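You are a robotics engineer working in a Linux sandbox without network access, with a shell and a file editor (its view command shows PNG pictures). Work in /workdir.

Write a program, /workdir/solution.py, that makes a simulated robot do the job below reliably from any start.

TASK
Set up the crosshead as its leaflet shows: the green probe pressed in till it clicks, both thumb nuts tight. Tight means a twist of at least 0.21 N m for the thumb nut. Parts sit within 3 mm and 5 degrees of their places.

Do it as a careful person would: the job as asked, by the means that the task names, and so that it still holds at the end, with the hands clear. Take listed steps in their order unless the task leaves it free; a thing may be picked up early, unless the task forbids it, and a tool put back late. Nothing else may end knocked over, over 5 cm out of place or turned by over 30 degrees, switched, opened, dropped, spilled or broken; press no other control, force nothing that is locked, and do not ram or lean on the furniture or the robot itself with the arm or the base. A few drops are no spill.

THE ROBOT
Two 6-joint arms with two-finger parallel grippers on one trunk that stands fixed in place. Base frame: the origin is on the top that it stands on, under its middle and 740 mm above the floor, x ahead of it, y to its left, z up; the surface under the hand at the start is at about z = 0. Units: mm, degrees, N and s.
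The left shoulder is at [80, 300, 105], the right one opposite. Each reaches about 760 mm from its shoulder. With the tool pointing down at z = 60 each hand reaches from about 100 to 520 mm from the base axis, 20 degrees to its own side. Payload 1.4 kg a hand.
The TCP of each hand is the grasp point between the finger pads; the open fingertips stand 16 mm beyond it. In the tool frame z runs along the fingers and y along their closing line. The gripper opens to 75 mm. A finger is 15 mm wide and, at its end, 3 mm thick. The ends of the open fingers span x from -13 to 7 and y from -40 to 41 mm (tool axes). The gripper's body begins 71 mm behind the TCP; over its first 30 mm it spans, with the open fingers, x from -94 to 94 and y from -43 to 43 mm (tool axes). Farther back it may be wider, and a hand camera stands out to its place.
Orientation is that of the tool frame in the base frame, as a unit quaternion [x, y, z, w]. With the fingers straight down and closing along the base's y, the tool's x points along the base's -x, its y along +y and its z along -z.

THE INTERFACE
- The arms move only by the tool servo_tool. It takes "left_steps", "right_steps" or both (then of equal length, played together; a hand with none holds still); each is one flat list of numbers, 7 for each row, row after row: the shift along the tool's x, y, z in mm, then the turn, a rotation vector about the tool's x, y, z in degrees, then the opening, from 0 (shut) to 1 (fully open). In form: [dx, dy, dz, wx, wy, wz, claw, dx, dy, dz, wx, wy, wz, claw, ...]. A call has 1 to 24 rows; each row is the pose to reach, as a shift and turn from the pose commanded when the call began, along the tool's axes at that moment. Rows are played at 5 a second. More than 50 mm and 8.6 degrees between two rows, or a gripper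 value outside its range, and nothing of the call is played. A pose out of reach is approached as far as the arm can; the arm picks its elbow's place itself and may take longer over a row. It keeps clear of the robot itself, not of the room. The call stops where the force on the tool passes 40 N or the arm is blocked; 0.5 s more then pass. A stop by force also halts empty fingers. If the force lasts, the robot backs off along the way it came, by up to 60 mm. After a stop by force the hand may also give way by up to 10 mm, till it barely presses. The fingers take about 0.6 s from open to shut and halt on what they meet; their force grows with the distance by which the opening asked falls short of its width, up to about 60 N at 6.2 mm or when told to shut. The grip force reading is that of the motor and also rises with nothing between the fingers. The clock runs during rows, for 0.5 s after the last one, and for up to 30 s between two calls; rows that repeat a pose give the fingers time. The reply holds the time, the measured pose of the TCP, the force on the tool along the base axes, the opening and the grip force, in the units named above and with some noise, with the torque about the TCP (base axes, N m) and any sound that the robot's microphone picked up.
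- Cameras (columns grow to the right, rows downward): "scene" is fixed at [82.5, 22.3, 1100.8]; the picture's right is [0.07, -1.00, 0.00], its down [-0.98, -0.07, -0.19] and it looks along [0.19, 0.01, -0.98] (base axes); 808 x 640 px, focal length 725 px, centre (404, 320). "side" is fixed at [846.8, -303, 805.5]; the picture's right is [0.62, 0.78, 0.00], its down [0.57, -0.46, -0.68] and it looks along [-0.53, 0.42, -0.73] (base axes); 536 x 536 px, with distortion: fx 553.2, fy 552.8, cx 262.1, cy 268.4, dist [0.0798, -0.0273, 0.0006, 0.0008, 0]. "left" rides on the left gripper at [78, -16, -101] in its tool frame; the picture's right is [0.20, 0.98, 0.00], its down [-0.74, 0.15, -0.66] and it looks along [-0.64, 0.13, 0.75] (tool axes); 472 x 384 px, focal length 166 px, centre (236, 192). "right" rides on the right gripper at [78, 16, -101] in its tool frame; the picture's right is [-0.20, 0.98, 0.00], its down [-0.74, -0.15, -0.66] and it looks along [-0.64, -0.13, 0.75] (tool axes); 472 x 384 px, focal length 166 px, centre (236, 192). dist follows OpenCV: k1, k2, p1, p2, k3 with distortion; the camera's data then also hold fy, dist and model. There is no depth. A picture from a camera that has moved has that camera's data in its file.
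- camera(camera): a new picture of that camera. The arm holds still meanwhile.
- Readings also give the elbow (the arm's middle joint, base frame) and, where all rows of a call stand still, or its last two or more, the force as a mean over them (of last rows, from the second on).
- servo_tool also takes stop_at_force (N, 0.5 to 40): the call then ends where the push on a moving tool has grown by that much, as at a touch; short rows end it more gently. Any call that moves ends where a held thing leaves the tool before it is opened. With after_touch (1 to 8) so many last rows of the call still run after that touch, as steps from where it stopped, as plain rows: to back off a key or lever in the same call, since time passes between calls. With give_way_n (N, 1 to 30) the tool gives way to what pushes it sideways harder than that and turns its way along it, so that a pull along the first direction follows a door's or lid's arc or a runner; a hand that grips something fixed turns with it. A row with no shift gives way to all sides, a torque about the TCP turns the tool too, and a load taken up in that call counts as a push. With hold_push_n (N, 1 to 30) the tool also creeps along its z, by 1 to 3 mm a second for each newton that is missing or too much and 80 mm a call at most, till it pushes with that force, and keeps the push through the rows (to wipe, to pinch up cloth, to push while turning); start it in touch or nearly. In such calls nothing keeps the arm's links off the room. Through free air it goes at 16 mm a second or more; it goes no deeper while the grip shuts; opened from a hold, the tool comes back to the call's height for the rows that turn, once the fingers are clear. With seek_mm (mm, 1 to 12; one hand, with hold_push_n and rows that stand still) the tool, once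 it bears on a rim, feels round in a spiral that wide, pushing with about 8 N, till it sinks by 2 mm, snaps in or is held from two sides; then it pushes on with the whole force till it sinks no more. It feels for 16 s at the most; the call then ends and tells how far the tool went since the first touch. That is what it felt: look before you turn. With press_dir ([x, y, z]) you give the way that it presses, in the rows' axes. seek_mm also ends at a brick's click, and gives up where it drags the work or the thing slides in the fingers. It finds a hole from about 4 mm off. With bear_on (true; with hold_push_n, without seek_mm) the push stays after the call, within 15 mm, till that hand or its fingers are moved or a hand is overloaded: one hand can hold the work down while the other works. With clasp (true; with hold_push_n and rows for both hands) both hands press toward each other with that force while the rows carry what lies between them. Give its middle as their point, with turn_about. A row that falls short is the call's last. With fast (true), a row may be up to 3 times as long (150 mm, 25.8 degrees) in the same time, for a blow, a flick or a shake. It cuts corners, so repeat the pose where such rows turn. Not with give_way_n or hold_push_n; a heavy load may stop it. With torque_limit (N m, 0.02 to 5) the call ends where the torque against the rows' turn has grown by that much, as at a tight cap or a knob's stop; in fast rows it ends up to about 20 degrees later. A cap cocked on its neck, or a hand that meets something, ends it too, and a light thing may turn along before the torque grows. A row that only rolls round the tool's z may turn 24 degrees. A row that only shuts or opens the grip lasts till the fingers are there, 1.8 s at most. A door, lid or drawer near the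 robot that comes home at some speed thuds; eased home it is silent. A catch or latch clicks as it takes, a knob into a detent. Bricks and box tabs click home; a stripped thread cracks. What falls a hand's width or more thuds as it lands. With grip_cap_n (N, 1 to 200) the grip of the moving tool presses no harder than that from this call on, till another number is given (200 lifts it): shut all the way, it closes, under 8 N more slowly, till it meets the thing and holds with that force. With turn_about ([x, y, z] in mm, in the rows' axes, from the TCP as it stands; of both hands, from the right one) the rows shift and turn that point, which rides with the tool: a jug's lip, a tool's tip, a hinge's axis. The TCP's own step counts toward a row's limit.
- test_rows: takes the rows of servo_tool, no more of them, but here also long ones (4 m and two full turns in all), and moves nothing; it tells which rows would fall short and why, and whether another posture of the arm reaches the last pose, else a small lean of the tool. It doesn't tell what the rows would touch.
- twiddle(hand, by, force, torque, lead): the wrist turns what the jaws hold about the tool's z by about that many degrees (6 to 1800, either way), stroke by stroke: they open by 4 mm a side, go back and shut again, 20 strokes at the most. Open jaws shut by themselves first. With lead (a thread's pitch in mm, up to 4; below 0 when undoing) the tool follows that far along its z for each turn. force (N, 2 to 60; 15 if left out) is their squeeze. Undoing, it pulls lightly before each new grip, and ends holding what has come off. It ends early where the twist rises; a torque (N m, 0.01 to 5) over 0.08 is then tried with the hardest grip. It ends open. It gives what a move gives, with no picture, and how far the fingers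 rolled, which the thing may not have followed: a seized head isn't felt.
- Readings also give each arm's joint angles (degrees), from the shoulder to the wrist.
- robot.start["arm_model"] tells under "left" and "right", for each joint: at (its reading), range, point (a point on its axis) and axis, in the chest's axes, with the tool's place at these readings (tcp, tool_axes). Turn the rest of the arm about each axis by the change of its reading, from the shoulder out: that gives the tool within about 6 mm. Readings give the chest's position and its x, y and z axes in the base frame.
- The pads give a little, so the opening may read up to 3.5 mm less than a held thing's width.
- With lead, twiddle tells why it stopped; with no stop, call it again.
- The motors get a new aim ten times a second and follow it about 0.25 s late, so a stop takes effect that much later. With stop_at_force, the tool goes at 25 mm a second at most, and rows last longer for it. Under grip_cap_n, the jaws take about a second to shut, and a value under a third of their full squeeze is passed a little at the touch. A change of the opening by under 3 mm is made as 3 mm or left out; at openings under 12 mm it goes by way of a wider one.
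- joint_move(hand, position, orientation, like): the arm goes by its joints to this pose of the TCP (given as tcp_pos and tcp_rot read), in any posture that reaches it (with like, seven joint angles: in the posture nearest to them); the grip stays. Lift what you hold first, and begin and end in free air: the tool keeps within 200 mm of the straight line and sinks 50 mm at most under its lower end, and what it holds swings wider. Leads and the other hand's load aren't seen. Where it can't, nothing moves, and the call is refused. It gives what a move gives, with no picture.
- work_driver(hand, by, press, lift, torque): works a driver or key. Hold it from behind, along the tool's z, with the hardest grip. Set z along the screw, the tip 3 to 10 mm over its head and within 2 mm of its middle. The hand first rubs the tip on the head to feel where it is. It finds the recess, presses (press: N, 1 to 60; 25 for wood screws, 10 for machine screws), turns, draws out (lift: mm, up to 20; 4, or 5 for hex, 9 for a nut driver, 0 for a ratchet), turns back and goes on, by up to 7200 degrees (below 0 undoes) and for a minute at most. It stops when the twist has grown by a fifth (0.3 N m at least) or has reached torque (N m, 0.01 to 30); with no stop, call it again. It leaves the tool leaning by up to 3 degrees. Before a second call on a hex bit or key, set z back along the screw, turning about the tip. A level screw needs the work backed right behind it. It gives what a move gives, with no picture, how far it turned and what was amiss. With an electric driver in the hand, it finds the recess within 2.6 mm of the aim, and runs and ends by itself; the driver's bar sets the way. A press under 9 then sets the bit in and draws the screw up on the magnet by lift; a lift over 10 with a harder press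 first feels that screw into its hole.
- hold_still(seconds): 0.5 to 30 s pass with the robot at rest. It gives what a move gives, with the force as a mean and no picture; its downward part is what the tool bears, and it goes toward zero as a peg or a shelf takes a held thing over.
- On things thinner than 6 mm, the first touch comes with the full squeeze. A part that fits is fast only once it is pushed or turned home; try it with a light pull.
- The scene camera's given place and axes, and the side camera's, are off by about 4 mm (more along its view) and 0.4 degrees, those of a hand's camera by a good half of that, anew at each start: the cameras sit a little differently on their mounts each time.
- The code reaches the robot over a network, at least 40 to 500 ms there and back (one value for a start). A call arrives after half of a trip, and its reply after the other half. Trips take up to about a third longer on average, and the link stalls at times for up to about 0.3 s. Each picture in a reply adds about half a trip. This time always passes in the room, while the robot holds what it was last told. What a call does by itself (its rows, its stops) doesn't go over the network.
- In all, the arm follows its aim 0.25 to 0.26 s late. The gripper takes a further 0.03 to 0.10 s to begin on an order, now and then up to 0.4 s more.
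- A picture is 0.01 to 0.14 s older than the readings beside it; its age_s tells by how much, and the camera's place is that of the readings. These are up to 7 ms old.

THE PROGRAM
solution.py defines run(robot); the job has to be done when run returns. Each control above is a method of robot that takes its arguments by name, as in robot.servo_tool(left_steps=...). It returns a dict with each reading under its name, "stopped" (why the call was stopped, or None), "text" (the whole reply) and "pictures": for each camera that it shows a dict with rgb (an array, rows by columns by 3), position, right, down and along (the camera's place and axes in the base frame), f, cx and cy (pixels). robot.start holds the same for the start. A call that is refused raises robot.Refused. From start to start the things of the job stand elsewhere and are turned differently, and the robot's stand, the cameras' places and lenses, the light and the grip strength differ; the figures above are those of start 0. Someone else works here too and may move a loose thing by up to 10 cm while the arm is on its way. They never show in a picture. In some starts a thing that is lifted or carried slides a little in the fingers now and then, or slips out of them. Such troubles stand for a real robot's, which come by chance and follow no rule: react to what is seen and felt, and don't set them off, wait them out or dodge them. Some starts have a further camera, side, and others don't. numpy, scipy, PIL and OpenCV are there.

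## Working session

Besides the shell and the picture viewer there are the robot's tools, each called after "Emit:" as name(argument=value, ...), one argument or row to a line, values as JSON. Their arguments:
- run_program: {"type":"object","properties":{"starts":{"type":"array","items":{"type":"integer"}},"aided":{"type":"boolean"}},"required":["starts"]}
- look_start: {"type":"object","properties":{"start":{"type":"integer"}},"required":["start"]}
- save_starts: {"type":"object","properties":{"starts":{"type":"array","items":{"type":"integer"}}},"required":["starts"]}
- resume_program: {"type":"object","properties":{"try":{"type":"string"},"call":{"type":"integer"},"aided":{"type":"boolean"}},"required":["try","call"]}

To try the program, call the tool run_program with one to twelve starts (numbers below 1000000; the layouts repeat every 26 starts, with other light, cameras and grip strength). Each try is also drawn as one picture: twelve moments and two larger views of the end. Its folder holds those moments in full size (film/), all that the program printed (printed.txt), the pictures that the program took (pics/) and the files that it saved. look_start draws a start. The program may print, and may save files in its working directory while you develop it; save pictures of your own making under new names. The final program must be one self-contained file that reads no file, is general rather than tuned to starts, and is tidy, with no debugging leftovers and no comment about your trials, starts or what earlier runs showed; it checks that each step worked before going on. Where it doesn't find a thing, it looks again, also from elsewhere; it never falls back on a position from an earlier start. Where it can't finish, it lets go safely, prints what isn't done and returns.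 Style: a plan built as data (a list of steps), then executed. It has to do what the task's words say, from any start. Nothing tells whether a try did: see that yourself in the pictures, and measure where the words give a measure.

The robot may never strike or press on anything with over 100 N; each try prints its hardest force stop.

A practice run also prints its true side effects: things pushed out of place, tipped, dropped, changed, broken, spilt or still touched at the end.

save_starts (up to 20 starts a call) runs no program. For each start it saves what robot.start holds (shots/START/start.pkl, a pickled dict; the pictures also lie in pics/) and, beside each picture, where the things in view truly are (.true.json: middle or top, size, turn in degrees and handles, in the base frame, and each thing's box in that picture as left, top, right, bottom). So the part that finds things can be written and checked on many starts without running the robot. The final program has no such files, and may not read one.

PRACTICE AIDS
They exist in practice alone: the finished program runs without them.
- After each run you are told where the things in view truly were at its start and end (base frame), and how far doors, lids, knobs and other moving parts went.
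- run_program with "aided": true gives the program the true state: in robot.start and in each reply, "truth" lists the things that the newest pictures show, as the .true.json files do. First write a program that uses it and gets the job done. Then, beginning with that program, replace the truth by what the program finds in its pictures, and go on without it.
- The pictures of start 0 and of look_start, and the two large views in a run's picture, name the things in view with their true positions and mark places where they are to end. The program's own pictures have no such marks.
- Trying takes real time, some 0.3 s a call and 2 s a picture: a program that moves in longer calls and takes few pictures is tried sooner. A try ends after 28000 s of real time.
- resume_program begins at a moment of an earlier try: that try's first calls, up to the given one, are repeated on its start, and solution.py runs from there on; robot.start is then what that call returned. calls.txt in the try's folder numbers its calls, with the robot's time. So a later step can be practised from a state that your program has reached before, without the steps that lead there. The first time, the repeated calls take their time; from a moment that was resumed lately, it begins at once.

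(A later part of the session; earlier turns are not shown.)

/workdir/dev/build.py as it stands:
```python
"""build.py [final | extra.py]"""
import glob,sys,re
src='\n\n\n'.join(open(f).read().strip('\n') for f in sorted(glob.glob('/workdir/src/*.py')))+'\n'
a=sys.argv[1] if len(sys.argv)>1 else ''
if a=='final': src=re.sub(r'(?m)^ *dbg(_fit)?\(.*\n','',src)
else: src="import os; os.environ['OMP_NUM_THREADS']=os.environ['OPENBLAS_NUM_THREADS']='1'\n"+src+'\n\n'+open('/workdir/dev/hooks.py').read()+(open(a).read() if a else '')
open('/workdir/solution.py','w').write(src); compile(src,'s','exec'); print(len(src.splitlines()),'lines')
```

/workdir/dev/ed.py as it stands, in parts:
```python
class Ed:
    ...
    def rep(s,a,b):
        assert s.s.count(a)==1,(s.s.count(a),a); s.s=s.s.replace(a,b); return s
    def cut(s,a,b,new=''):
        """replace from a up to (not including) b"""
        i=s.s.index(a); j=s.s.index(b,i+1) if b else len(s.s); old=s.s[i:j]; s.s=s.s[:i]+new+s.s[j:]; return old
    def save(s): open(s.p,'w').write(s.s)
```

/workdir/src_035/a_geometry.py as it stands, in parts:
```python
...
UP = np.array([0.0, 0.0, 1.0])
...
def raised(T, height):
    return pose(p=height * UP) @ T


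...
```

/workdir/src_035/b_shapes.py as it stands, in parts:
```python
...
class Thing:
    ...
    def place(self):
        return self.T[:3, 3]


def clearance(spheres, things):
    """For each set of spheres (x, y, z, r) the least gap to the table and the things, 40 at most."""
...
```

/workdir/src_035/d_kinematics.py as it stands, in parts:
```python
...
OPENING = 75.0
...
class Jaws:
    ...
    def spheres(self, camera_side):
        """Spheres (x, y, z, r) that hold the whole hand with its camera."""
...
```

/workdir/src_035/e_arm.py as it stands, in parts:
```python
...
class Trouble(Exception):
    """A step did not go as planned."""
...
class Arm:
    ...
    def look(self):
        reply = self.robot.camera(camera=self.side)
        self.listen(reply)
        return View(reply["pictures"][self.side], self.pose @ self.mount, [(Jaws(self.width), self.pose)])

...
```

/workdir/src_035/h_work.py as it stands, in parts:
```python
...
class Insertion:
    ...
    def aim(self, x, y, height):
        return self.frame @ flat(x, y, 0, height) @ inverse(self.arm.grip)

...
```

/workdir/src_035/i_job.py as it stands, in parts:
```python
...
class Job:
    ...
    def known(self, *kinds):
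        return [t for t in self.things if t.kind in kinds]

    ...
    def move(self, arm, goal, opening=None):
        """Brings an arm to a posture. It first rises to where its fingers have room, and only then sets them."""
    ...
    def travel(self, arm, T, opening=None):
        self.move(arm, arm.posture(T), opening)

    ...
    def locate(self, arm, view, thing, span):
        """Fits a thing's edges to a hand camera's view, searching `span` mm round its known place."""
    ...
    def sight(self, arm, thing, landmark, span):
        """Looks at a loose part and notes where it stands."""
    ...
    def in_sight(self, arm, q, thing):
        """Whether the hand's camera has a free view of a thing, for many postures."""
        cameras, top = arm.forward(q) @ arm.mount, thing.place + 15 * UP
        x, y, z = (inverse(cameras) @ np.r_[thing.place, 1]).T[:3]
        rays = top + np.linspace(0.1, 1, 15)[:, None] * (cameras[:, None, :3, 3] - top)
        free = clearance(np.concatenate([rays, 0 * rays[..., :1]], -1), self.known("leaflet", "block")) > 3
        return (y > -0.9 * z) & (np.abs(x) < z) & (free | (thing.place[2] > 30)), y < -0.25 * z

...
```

```bash
cd /workdir; for f in $(grep -l "left the tool" runs/0[2-3]*/log.txt); do echo "== $f"; grep -n -B4 -A14 "left the tool" $f | grep -E "TRUTH|TROUBLE|left the tool|swept" | sed -E 's/ +/ /g; s/\[ /[/g' | cut -c1-130 | head -9; done; ls runs | sed 's/.*start//' | sort -n | uniq -c | tr '\n' ';'
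```

```text
== runs/024_start0/log.txt
63:502 t658 STOPPED stopped in row 3 (left hand): the held thing left the tool; the commanded pose is now the measured one
== runs/026_start0/log.txt
929:971 t1200 STOPPED stopped in row 3 (left hand): the held thing left the tool; the commanded pose is now the measured one
930-971 t1200 TROUBLE the hand slid off the nut
936-976 t1210 swept left [-129.51 0.28 69.49 84.73 89.89 0. ] [-0.31 -0.17 0.19 -0.08 0.02 -0.14] [0.32 3.87 1.36] False
938-979 t1218 swept left [27.65 11.28 78.09 84.5 90.42 -2.69] [0.01 0.32 -0.22 0.29 0.14 -0.01] [-0.55 -0.8 -0.69] False
== runs/026_start3/log.txt
787:807 t1046 STOPPED stopped in row 4 (left hand): the held thing left the tool; the commanded pose is now the measured one
788-807 t1046 TROUBLE the hand slid off the nut
794-812 t1056 swept left [-129.9 -0.78 71.27 84.4 90.1 -0.1 ] [-0.34 0.51 -0.74 0.35 -0.21 -0.21] [1.44 -1.44 -1.63] False
796-815 t1066 swept left [45.64 21.21 65. 78.92 90.82 -2.97] [-0.16 0.5 -0.38 0.31 0.41 0.01] [0.07 -3.02 -1.12] False
800:822 t1077 STOPPED stopped in row 4 (left hand): the held thing left the tool; the commanded pose is now the measured one
801-822 t1077 TROUBLE the hand slid off the nut
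807-827 t1087 swept left [-130.61 -0.46 70.54 84.9 89.33 -0.45] [0.16 0.21 -0.36 0.22 0.5 0.35] [0.01 -2.42 -0.17] False
809-830 t1097 swept left [45.72 21.06 65.08 79. 91.5 -2.59] [-0.02 0.47 -0.37 0.29 0.15 0.07] [0.35 -1.64 -0.58] False
813:837 t1107 STOPPED stopped in row 4 (left hand): the held thing left the tool; the commanded pose is now the measured one
== runs/032_start12/log.txt
734:768 t1094 STOPPED stopped in row 4 (left hand): the held thing left the tool; the commanded pose is now the measured one
756:794 t1124 STOPPED stopped in row 5 (left hand): the held thing left the tool; the commanded pose is now the measured one
778:819 t1155 STOPPED stopped in row 6 (left hand): the held thing left the tool; the commanded pose is now the measured one
793-834 t1174 swept left [23.78 6. 83.67 80.66 88.81 -6.39] [0.12 0.23 0.36 -0.07 -0.3 0.12] [-0.02 0.32 1.7 ] False
797:841 t1186 STOPPED stopped in row 6 (left hand): the held thing left the tool; the commanded pose is now the measured one
808-854 t1206 swept left [-0.5 -14.35 56.08 -29.28 90.12 0.4 ] [0.23 -0.22 0.31 -0.74 0.16 -0.11] [3.58 1.59 0.57] False
== runs/032_start19/log.txt
797:797 t1380 STOPPED stopped in row 6 (left hand): the held thing left the tool; the commanded pose is now the measured one
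820:823 t1419 STOPPED stopped in row 3 (left hand): the held thing left the tool; the commanded pose is now the measured one
842:847 t1455 STOPPED stopped in row 5 (left hand): the held thing left the tool; the commanded pose is now the measured one
864:871 t1489 STOPPED stopped in row 6 (left hand): the held thing left the tool; the commanded pose is now the measured one
886:895 t1524 STOPPED stopped in row 6 (left hand): the held thing left the tool; the commanded pose is now the measured one
908:919 t1560 STOPPED stopped in row 6 (left hand): the held thing left the tool; the commanded pose is now the measured one
922-933 t1582 swept left [9.41 4.27 85.94 83.68 94.06 -0.26] [-0.12 0.18 -0.11 0.18 0.45 0.02] [0.2 -0.58 1.2 ] False
976:1014 t1708 STOPPED stopped in row 6 (left hand): the held thing left the tool; the commanded pose is now the measured one
992-1030 t1732 swept left [26.26 9.62 79.76 84.35 94.02 -0.61] [0.13 0.32 -0.22 0.22 0.34 0.21] [-0.28 -0.57 0.9 ] False
== runs/032_start21/log.txt
689:700 t1091 STOPPED stopped in row 6 (right hand): the held thing left the tool; the commanded pose is now the measured one
745:775 t1192 STOPPED stopped in row 5 (right hand): the held thing left the tool; the commanded pose is now the measured one
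== runs/032_start4/log.txt
650:710 t988 STOPPED stopped in row 3 (right hand): the held thing left the tool; the commanded pose is now the measured one
672:737 t1021 STOPPED stopped in row 5 (right hand): the held thing left the tool; the commanded pose is now the measured one
694:763 t1052 STOPPED stopped in row 6 (right hand): the held thing left the tool; the commanded pose is now the measured one
716:788 t1084 STOPPED stopped in row 6 (right hand): the held thing left the tool; the commanded pose is now the measured one
752:836 t1147 STOPPED stopped in row 6 (right hand): the held thing left the tool; the commanded pose is now the measured one
775:861 t1178 STOPPED stopped in row 5 (right hand): the held thing left the tool; the commanded pose is now the measured one
797:885 t1209 STOPPED stopped in row 5 (right hand): the held thing left the tool; the commanded pose is now the measured one
819:909 t1239 STOPPED stopped in row 6 (right hand): the held thing left the tool; the commanded pose is now the measured one
837-928 t1263 swept right [18.23 4.95 84.56 82.39 89.91 -1.18] [-0.17 0.11 0.28 -0.19 0.08 -0.09] [0.07 0.59 1.43] False
== runs/032_start6/log.txt
125-96 t147 TRUTH melt ring [410. -5. 25.] 2
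127:97 t150 STOPPED stopped in row 4 (right hand): the held thing left the tool; the commanded pose is now the measured one
128-97 t150 TROUBLE the ring slipped out of the fingers
129-100 t158 swept left [-75.73 -34.71 87.21 84.4 89.82 -1.11] [0.5 -0.19 0.67 -0.16 0.37 0.95] [-2.21 0.29 2.36] False
135-102 t164 swept right [-75.04 -35.8 88.25 83.76 90.97 0.57] [-0.11 -0.03 0.03 0.05 -0.81 -0.49] [-2.94 1.44 1.3 ] False
136-103 t164 TRUTH melt ring [410. -5. 8.] 0
139-104 t172 swept left [0.9 -14.82 57.11 -29.79 90.65 0.68] [-0.29 0.14 -0.15 -0.61 -0.22 0.17] [3.85 -1.62 -1.38] False
140-106 t178 swept right [48.49 39.17 52.41 73.35 91.41 7.91] [0.16 0.81 -0.61 0.34 0.28 0.08] [-0.76 3.33 4.59] False
187-148 t230 TRUTH die carrier [370. 176. 28.] 3
== runs/032_start9/log.txt
833:863 t1274 STOPPED stopped in row 6 (left hand): the held thing left the tool; the commanded pose is now the measured one
855:889 t1306 STOPPED stopped in row 3 (left hand): the held thing left the tool; the commanded pose is now the measured one
877:914 t1337 STOPPED stopped in row 6 (left hand): the held thing left the tool; the commanded pose is now the measured one
918:965 t1404 STOPPED stopped in row 6 (left hand): the held thing left the tool; the commanded pose is now the measured one
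940:989 t1434 STOPPED stopped in row 6 (left hand): the held thing left the tool; the commanded pose is now the measured one
== runs/034_start15/log.txt
138-112 t184 TRUTH melt ring [345. -13. 27.] 1
140:113 t187 STOPPED stopped in row 5 (left hand): the held thing left the tool; the commanded pose is now the measured one
141-113 t187 TROUBLE the ring slipped out of the fingers
143-117 t195 swept left [-75.14 -35.65 88.42 83.51 89.39 -0.21] [-0.2 -0.12 -0. 0.38 0.36 0.34] [1.03 -0.88 0.41] False
144-118 t200 swept right [-74.93 -35.04 87.88 84.17 89.92 0.18] [-0.2 -0.05 0.2 0.33 0.16 -0.57] [0.35 0.85 0.29] False
145-119 t200 TRUTH melt ring [360. 10. 8.] 0
147-120 t205 swept left [-139.64 -35.2 88.05 84.07 91.01 0.68] [-0.62 0.22 -0.18 0.12 -0.49 -0.42] [-0.19 -1.73 0.1 ] False
148-121 t208 swept right [-139.41 -34.97 88.23 84.47 90.5 0.07] [-0.77 -0.07 -0.08 -0.2 -0.36 -0.58] [1.42 0.84 -2.29] False
151-124 t217 swept right [0.46 -15.32 57.49 -30.59 89.5 -0.76] [-0.6 0.64 -0.87 0.3 -0.01 0.22] [-2.48 2.17 -0.03] False
== runs/035_start14/log.txt
180-140 t252 TRUTH nosed die [274. 82. 36.] 1
182:141 t255 STOPPED stopped in row 10 (right hand): the held thing left the tool; the commanded pose is now the measured one
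184-141 t255 TROUBLE the die slipped out of the fingers
186-145 t264 swept right [-74.85 -35.23 87.73 80.9 90.59 0.07] [-0.4 -0.31 0.46 0.03 -0.46 -0.35] [-1.34 0.17 2.28] False
187-146 t269 swept left [-76.02 -35.17 87.93 80.81 89.41 -0.28] [0.65 0.05 0.44 -0.03 0.51 0.66] [-1.44 0.39 1.2 ] False
188-147 t269 TRUTH nosed die [379. -41. 13.] 0
191-148 t277 swept left [1.44 -14.56 56.84 -29.68 90.54 -0.22] [-0.8 -0.06 0.17 -0.82 -0.11 0.77] [5.53 -2.8 -1.15] False
192-150 t284 swept right [51.38 33.98 59.78 82.49 83.58 -58.18] [0.09 0.16 0.05 -0.08 -0.23 -0.54] [-0.71 0.35 1.38] False
195-152 t287 swept right [42.2 32.64 77.53 66.81 83.57 -67.66] [-0.26 -0.31 0.03 -0.09 -0.29 -0.34] [0.09 -0.43 -1.68] False
     21 0;      5 1;      3 2;      3 3;      3 4;      2 5;      2 6;      2 7;      1 8;      1 9;      2 10;      3 11;      2 12;      3 13;      3 14;      1 15;      4 16;      2 17;      3 18;      2 19;      2 20;      2 21;      2 22;      1 23;      1 24;
```

```bash
cd /workdir; cat src/b_shapes.py
```

```text
# ---------------------------------------------------------------- shapes


@dataclass
class Shape:
    """A solid made of upright cones and boxes, with the edges by which it is seen.

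    A rim's or an outline's last number tells whether the picture is brighter
    outside it (1), inside it (-1) or either (0).
    """

    cones: tuple = ()     # x, y, z0, z1, r0, r1
    boxes: tuple = ()     # x, y, z0, z1, half x, half y
    bores: tuple = ()     # x, y, z0, z1, r
    rims: tuple = ()      # x, y, z, r, contrast
    outlines: tuple = ()  # z, half x, half y, contrast
    flanks: tuple = ()    # z0, z1, r0, r1
    spacing: float = 2.5

    def __post_init__(self):
        edges = [(np.zeros((0, 3)), np.zeros((0, 3)), 0)]
        for x, y, z, r, contrast in self.rims:
            out = spokes(int(np.clip(6.3 * r / self.spacing, 10, 48)))
            edges.append(((x, y, z) + r * out, np.cross(UP, out), contrast))
        for z, a, b, contrast in self.outlines:
            for out, half, length in zip(spokes(4), (a, b, a, b), (b, a, b, a)):
                along = np.cross(UP, out)
                s = np.linspace(2 - length, length - 2, int(length / self.spacing))[:, None]
                edges.append((z * UP + half * out + s * along, along + 0 * s, contrast))
        self.points = np.vstack([e[0] for e in edges])
        self.tangents = np.vstack([e[1] for e in edges])
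        self.contrasts = np.concatenate([np.full(len(e[0]), e[2]) for e in edges])
        self.radius = max([np.hypot(c[0], c[1]) + max(c[4:]) for c in self.cones]
                          + [np.hypot(abs(b[0]) + b[4], abs(b[1]) + b[5]) for b in self.boxes])
        self.height = max(s[3] for s in (*self.cones, *self.boxes))
        self.middle, self.reach = UP * self.height / 2, np.hypot(self.radius, self.height / 2)
        self.pieces = [np.vstack([(x, y, z0) + r0 * spokes(8), (x, y, z1) + r1 * spokes(8)])
                       for x, y, z0, z1, r0, r1 in self.cones]
        self.pieces += [lattice(x + np.linspace(-a, a, 7), (y - b, y, y + b), (z0, z1)) for x, y, z0, z1, a, b in self.boxes]
        self.hull = np.vstack(self.pieces)

    def distance(self, points):
        """How far points of the shape's frame lie outside it."""
        x, y, z = np.moveaxis(points, -1, 0)
        d = np.full(x.shape, 1e3)
        for cx, cy, z0, z1, r0, r1 in self.cones:
            r = r0 + (r1 - r0) * np.clip((z - z0) / (z1 - z0), 0, 1)
            d = np.minimum(d, corner(np.hypot(x - cx, y - cy) - r, np.maximum(z0 - z, z - z1)))
        for cx, cy, z0, z1, a, b in self.boxes:
            side = corner(np.abs(x - cx) - a, np.abs(y - cy) - b)
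            d = np.minimum(d, corner(side, np.maximum(z0 - z, z - z1)))
        for cx, cy, z0, z1, r in self.bores:
            d = np.maximum(d, -np.maximum(np.hypot(x - cx, y - cy) - r, np.maximum(z0 - z, z - z1)))
        return d

    def edges(self, eye):
        """Edge points, their tangents and contrasts, as seen from a point of the shape's frame."""
        points, tangents = [self.points], [self.tangents]
        for z0, z1, r0, r1 in self.flanks:
            slope = (r1 - r0) / (z1 - z0)
            cosine = (r0 + slope * (eye[2] - z0)) / max(np.hypot(eye[0], eye[1]), 1e-6)
            if abs(cosine) >= 1:
                continue
            s = np.linspace(1, z1 - z0 - 1, max(2, int(1.3 * (z1 - z0) / self.spacing)))[:, None]
            for sign in (1, -1):
                out = about(2, bearing(eye) + sign * np.degrees(np.arccos(cosine)))[:, 0]
                points.append((r0 + slope * s) * out + (z0 + s) * UP)
                tangents.append(unit(UP + slope * out) + 0 * s)
        points = np.vstack(points)
        return points, np.vstack(tangents), np.r_[self.contrasts, np.zeros(len(points) - len(self.points))]


def corner(a, b):
    return np.hypot(np.maximum(a, 0), np.maximum(b, 0)) + np.minimum(np.maximum(a, b), 0)


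def turned_shape(steps, bores=(), rims=(), flanks=(), spacing=2.0):
    """A shape of revolution: steps are (z0, z1, r0, r1), bores (z0, z1, r), rims (z, r)."""
    return Shape(cones=[(0, 0, *s) for s in steps], bores=[(0, 0, *b) for b in bores],
                 rims=[(0, 0, z, r, 0) for z, r in rims], flanks=flanks, spacing=spacing)


TOP = 70.0
STUD_TOP = TOP + 80
HEATER_HOLES = [(40, 40), (40, -40), (-40, 40), (-40, -40)]
STUDS = [(0, 42), (0, -42)]
PROBE_HOLE = (-42, 0)

BLOCK = Shape(
    cones=[(x, y, TOP, STUD_TOP, 4, 4) for x, y in STUDS] + [(x, y, 10, 15, 7, 7) for x in (-61, 61) for y in (-74, 74)],
    boxes=[(0, 0, 0, 10, 73, 85.3), (0, 0, 0, TOP, 58, 58), (75, 0, 12, TOP - 2, 17, 26)],
    bores=[(0, 0, TOP - 30, TOP + 1, 21.7), (*PROBE_HOLE, TOP - 26, TOP + 1, 2.6)]
    + [(x, y, TOP - 38, TOP + 1, 5) for x, y in HEATER_HOLES],
    rims=[(0, 0, TOP, 21.7, 1), (*PROBE_HOLE, TOP, 2.56, 1)]
    + [(x, y, TOP, 4.92, 1) for x, y in HEATER_HOLES],
    outlines=[(TOP, 58, 58, -1), (10, 73, 85.3, 0)])

SHAPES = {
    "sleeve": turned_shape([(0, 30, 21, 21), (30, 40, 27, 27)], [(29, 41, 12.5)], [(39.3, 27), (40, 13.1)]),
    "guider": turned_shape([(0, 10, 12, 12), (10, 20, 15, 15), (20, 43, 11.1, 2.9)], [],
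                           [(0.6, 11.6), (10.8, 14.4), (20.2, 14.8), (20.8, 10.9), (43, 3.1)],
                           [(0, 10, 12, 12), (10, 20, 14.7, 14.7), (20, 43, 11.1, 3)]),
    "ring": turned_shape([(0, 16, 27, 27)], [(-1, 17, 15.6)], [(0.4, 26.8), (0.2, 15.7), (15.5, 26.9), (16, 15.9)],
                         [(0, 16, 26.7, 26.7)]),
    "carrier": turned_shape([(0, 5, 15, 15), (5, 22, 27, 27)], [(-1, 23, 11.5), (12, 23, 16.5)],
                            [(5.7, 26.3), (21.7, 26.7), (21.7, 16.3)], [(5, 22, 26.6, 26.6)]),
    "die": turned_shape([(0, 17, 16, 16), (17, 26, 9, 9)], [], [(17, 16), (26, 8.6), (26, 2.3)]),
    "heater": turned_shape([(0, 37, 4.8, 4.8), (37, 58, 8, 8)], [], [(0.8, 4.7), (37.9, 8), (57.4, 8.1), (58.4, 4.5)],
                           [(1, 37, 4.85, 4.85), (38, 57, 8, 8)], 1.5),
    "probe": turned_shape([(0, 2, 1.1, 2.3), (2, 24, 2.3, 2.3), (24, 46, 6.8, 6.8)], [], [(0, 1.1), (24.1, 6.8), (46, 6.8)],
                          [(2, 24, 2.25, 2.25), (24, 46, 6.9, 6.9)], 1.5),
    "plate": Shape(boxes=[(0, 0, 0, 10, 58, 21)], bores=[(0, 0, -1, 11, 10.5), (42, 0, -1, 11, 4.6), (-42, 0, -1, 11, 4.6)],
                   rims=[(0, 0, 10, 10.5, 0), (42, 0, 10, 4.6, 0), (-42, 0, 10, 4.6, 0)],
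                   outlines=[(10, 58, 21, 0), (0, 58, 21, 0)]),
    "collar": turned_shape([(0, 9, 11, 11)], [(-1, 10, 4.4)], [(8.8, 11), (9, 4.4)], spacing=1.5),
    "nut": turned_shape([(0, 4, 8, 8), (4, 14, 15, 15)], [(-1, 15, 4)], [(5.5, 14), (13.7, 14.5), (14.5, 3.9)],
                        [(4, 13, 14.5, 14.5)]),
}

RACK = Shape(boxes=[(0, 0, 0, 46, 20, 108)])
POST = turned_shape([(0, 45, 50, 50), (45, 1000, 30, 30)])
ARM_BASE = turned_shape([(0, 135, 45, 45)])
LEAFLET = Shape(boxes=[(2, 0, 0, 328, 2, 210), (70, 0, 0, 220, 70, 200)])


@dataclass(eq=False)
class Thing:
    kind: str
    shape: Shape
    T: np.ndarray
    fixed: bool = False
    trust: float = 1.0  # how sure it is that the thing is there

    @property
    def place(self):
        return self.T[:3, 3]


def clearance(spheres, things):
    """For each set of spheres (x, y, z, r) the least gap to the table and the things, 40 at most."""
    centres, radii = spheres[..., :3].reshape(-1, 3), spheres[..., 3].ravel()
    gap = np.minimum(centres[:, 2] - radii, 40)
    for thing in things:
        near = norm(centres - carry(thing.T, thing.shape.middle), axis=1) < thing.shape.reach + radii + 40
        gap[near] = np.minimum(gap[near], thing.shape.distance(carry(inverse(thing.T), centres[near])) - radii[near])
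    return gap.reshape(spheres.shape[:-1]).min(-1)
```

```bash
cd /workdir/dev; cat > /tmp/e.py <<'EOF'
from ed import Ed
e=Ed('i_')
e.rep('''        """Looks at a loose part and notes where it stands."""
        view = arm.look()
        fit = self.locate(arm, view, thing, span)
''','''        """Looks at a loose part and notes where it stands; returns whether its place is in view at all."""
        view = arm.look()
        fit = self.locate(arm, view, thing, span)
        if not fit.count:
            return False
''')
e.rep('''        thing.T, thing.trust = raised(fit.T, thing.place[2] - fit.T[2, 3]), 1.0
''','''        thing.T, thing.trust = raised(fit.T, thing.place[2] - fit.T[2, 3]), 1.0
        return True
''')
e.rep('''thing.place + 15 * UP
        x, y, z''','''thing.place + 10 * UP
        x, y, z''')
e.rep('''np.linspace(0.1, 1, 15)[:, None] * (cameras''','''np.linspace(0.05, 1, 30)[:, None] * (cameras''')
e.rep('''self.known("leaflet", "block")) > 3
        return (y > -0.9 * z) & (np.abs(x) < z) & (free | (thing.place[2] > 30)), y < -0.25 * z''','''self.known("leaflet", "block", "rack")) > 3
        return (y > -0.9 * z) & (np.abs(x) < z) & (free | (thing.place[2] > 15)), y < -0.25 * z''')
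e.cut('''        for q in postures[free & off_fingers &''','''    def check_grip''','''        sighted = False
        for q in postures[free & off_fingers & (clearance(arm.spheres(postures, OPENING), self.things) > 22)][:3]:
            self.move(arm, q, OPENING)
            if sighted := self.sight(arm, thing, landmark, span):
                break
        self.travel(arm, raised(aim(), rise), opening)
        if sighted and self.in_sight(arm, arm.q[None], thing)[0].all():
            self.sight(arm, thing, landmark, 7)
        elif not sighted and not self.sight(arm, thing, landmark, span):
            raise Trouble(f"the {thing.kind} is hidden from the hand's camera")

''')
e.rep('''            if not things:
                raise Trouble(f"no {seat.kind} is in sight")''','''            if not things:
                self.doubts = []
                raise Trouble(f"no {seat.kind} is in sight")''')
e.save()
EOF
PYTHONPATH=. python /tmp/e.py; cat ed.py; cd ..; grep -n -A22 "def close_in" src/i_job.py; python dev/build.py
```

```text
class Ed:
    def __init__(s,n):
        import glob; s.p=glob.glob('/workdir/src/%s*.py'%n)[0]; s.s=open(s.p).read()
    def rep(s,a,b):
        assert s.s.count(a)==1,(s.s.count(a),a); s.s=s.s.replace(a,b); return s
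    def cut(s,a,b,new=''):
        """replace from a up to (not including) b"""
        i=s.s.index(a); j=s.s.index(b,i+1) if b else len(s.s); old=s.s[i:j]; s.s=s.s[:i]+new+s.s[j:]; return old
    def save(s): open(s.p,'w').write(s.s)
269:    def close_in(self, arm, thing, aim, opening, rise):
270-        """Brings the hand over a part, looking from a little way off and from there; aim() is its pose at the part."""
271-        self.clear_way(arm)
272-        landmark, span = Thing(thing.kind, thing.shape, level(thing.T)), 45 if self.doubted(thing) else 26
273-        offsets = [radius * side + up * UP for up in (95, 75, 55) for radius in (70, 40) for side in spokes(8)]
274-        postures = arm.posture(pose(p=np.array(offsets)) @ aim())
275-        postures = postures[(arm.chain.slack(postures) > 3) & (arm.chain.self_gap(postures) > 25)]
276-        free, off_fingers = self.in_sight(arm, postures, thing)
277-        sighted = False
278-        for q in postures[free & off_fingers & (clearance(arm.spheres(postures, OPENING), self.things) > 22)][:3]:
279-            self.move(arm, q, OPENING)
280-            if sighted := self.sight(arm, thing, landmark, span):
281-                break
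282-        self.travel(arm, raised(aim(), rise), opening)
283-        if sighted and self.in_sight(arm, arm.q[None], thing)[0].all():
284-            self.sight(arm, thing, landmark, 7)
285-        elif not sighted and not self.sight(arm, thing, landmark, span):
286-            raise Trouble(f"the {thing.kind} is hidden from the hand's camera")
287-
288-    def check_grip(self, arm, view, floor=None):
289-        """Sees how the part lies in the fingers; `floor` is the height that its foot rests on, if it does."""
290-        T, shape, ray = arm.pose @ arm.grip, arm.held.shape, unit(arm.foot - view.T[:3, 3])
291-        view.hiders, others = [(Jaws(GRIPS[arm.held.kind][0] + 3), arm.pose)], self.solids(arm.held)
2092 lines
```

```bash
cd /workdir; python dev/build.py final; python -m pyflakes solution.py 2>&1 | head; grep -n "dbg" solution.py; head -30 solution.py
```

```text
1991 lines
python3.13: No module named pyflakes
"""Sets up the extrusion crosshead as its leaflet shows.

Units are mm, degrees, N and s. A pose is a 4 x 4 matrix in the base frame.
"""
import contextlib
import functools
import itertools
import re
from dataclasses import dataclass, field

import cv2
import numpy as np
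from scipy.optimize import least_squares
from scipy.spatial.transform import Rotation

# ---------------------------------------------------------------- geometry

UP = np.array([0.0, 0.0, 1.0])
norm = np.linalg.norm


def unit(v):
    return v / np.maximum(norm(v, axis=-1, keepdims=True), 1e-9)


def about(axis, degrees):
    """Rotation matrices about a coordinate axis (0, 1 or 2), for one angle or many."""
    a = np.radians(degrees)
    i, j = (axis + 1) % 3, (axis + 2) % 3
    R = np.zeros(np.shape(a) + (3, 3))
```

Emit:
run_program(
  starts=[129,104],
)

```text
start 129: the program ran to its end; ended at 1313 s after 837 calls; force stops 0; side effects: none; picture: runs/036_start129/film.png
truly, at the start (base frame, mm): flow sleeve middle [306.0, 429.0, 20.0], turned 124.0 degrees; brass guider middle [333.0, 512.0, 22.0], turned 33.0 degrees; melt ring middle [502.0, 347.0, 8.0], turned 17.0 degrees; die carrier middle [204.0, 359.0, 11.0], turned 3.0 degrees; nosed die middle [481.0, 209.0, 13.0], turned -165.0 degrees; clamp plate middle [268.0, -41.0, 5.0], turned 152.0 degrees; thrust collar middle [230.0, 93.0, 5.0], turned -164.0 degrees; thrust collar middle [532.0, 208.0, 5.0], turned 162.0 degrees; cartridge heater middle [549.0, 128.0, 29.0], turned 44.0 degrees; cartridge heater middle [274.0, 65.0, 29.0], turned 142.0 degrees; cartridge heater middle [333.0, 10.0, 29.0], turned 53.0 degrees; cartridge heater middle [212.0, -138.0, 29.0], turned -148.0 degrees; thumb nut middle [505.0, 144.0, 7.0], turned 167.0 degrees; thumb nut middle [323.0, 65.0, 7.0], turned 163.0 degrees; heat probe middle [470.0, 95.0, 45.0], turned -90.0 degrees; crosshead leaflet middle [687.0, 302.0, 133.0], turned -90.0 degrees
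truly, at the end (base frame, mm): flow sleeve middle [325.0, 225.0, 60.0], turned 4.0 degrees; brass guider middle [325.0, 225.0, 90.0], turned -97.0 degrees; melt ring middle [325.0, 226.0, 88.0], turned -73.0 degrees; die carrier middle [325.0, 225.0, 101.0], turned -126.0 degrees; nosed die middle [325.0, 225.0, 117.0], turned 125.0 degrees; clamp plate middle [326.0, 225.0, 126.0], turned 90.0 degrees; thrust collar middle [326.0, 266.0, 136.0], turned -136.0 degrees; thrust collar middle [324.0, 183.0, 135.0], turned 138.0 degrees; cartridge heater middle [285.0, 185.0, 61.0], turned 74.0 degrees; cartridge heater middle [365.0, 265.0, 61.0], turned -148.0 degrees; cartridge heater middle [365.0, 185.0, 61.0], turned 73.0 degrees; cartridge heater middle [285.0, 265.0, 61.0], turned -117.0 degrees; thumb nut middle [325.0, 183.0, 146.0], turned -56.0 degrees; thumb nut middle [325.0, 267.0, 148.0], turned -4.0 degrees; heat probe middle [283.0, 225.0, 69.0], turned -60.0 degrees
The crosshead is set up.

start 104: the program ran to its end; ended at 1256 s after 878 calls; force stops 1, the hardest at 40 N; side effects: none; picture: runs/036_start104/film.png
truly, at the start (base frame, mm): flow sleeve middle [339.0, 306.0, 20.0], turned -126.0 degrees; brass guider middle [468.0, 252.0, 22.0], turned -176.0 degrees; melt ring middle [242.0, 438.0, 8.0], turned 2.0 degrees; die carrier middle [524.0, 328.0, 11.0], turned 9.0 degrees; nosed die middle [230.0, 236.0, 13.0], turned -85.0 degrees; clamp plate middle [245.0, -90.0, 5.0], turned -106.0 degrees; thrust collar middle [448.0, 147.0, 5.0], turned 154.0 degrees; thrust collar middle [282.0, -207.0, 5.0], turned 37.0 degrees; cartridge heater middle [552.0, 87.0, 29.0], turned -161.0 degrees; cartridge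 heater middle [210.0, 9.0, 29.0], turned -168.0 degrees; cartridge heater middle [421.0, 26.0, 29.0], turned 98.0 degrees; cartridge heater middle [430.0, -316.0, 29.0], turned 170.0 degrees; thumb nut middle [325.0, -144.0, 7.0], turned 171.0 degrees; thumb nut middle [146.0, 137.0, 7.0], turned -137.0 degrees; heat probe middle [470.0, -5.0, 45.0], turned -90.0 degrees; die polish tin middle [680.0, -405.0, 18.0], turned -42.0 degrees
truly, at the end (base frame, mm): flow sleeve middle [325.0, 125.0, 60.0], turned 145.0 degrees; melt ring middle [325.0, 125.0, 88.0], turned -118.0 degrees; die carrier middle [324.0, 125.0, 101.0], turned -60.0 degrees; nosed die middle [325.0, 125.0, 117.0], turned -164.0 degrees; clamp plate middle [325.0, 125.0, 126.0], turned -90.0 degrees; thrust collar middle [325.0, 82.0, 135.0], turned -170.0 degrees; thrust collar middle [326.0, 167.0, 136.0], turned 111.0 degrees; cartridge heater middle [285.0, 165.0, 61.0], turned -132.0 degrees; cartridge heater middle [365.0, 165.0, 61.0], turned -88.0 degrees; cartridge heater middle [365.0, 85.0, 61.0], turned 39.0 degrees; cartridge heater middle [285.0, 85.0, 61.0], turned -180.0 degrees; thumb nut middle [325.0, 83.0, 146.0], turned 33.0 degrees; thumb nut middle [325.0, 167.0, 148.0], turned 22.0 degrees; heat probe middle [283.0, 125.0, 69.0], turned -49.0 degrees
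The crosshead is set up.
```

```bash
cd /workdir; cp solution.py final_036.py; python dev/build.py
```

```text
2092 lines
```

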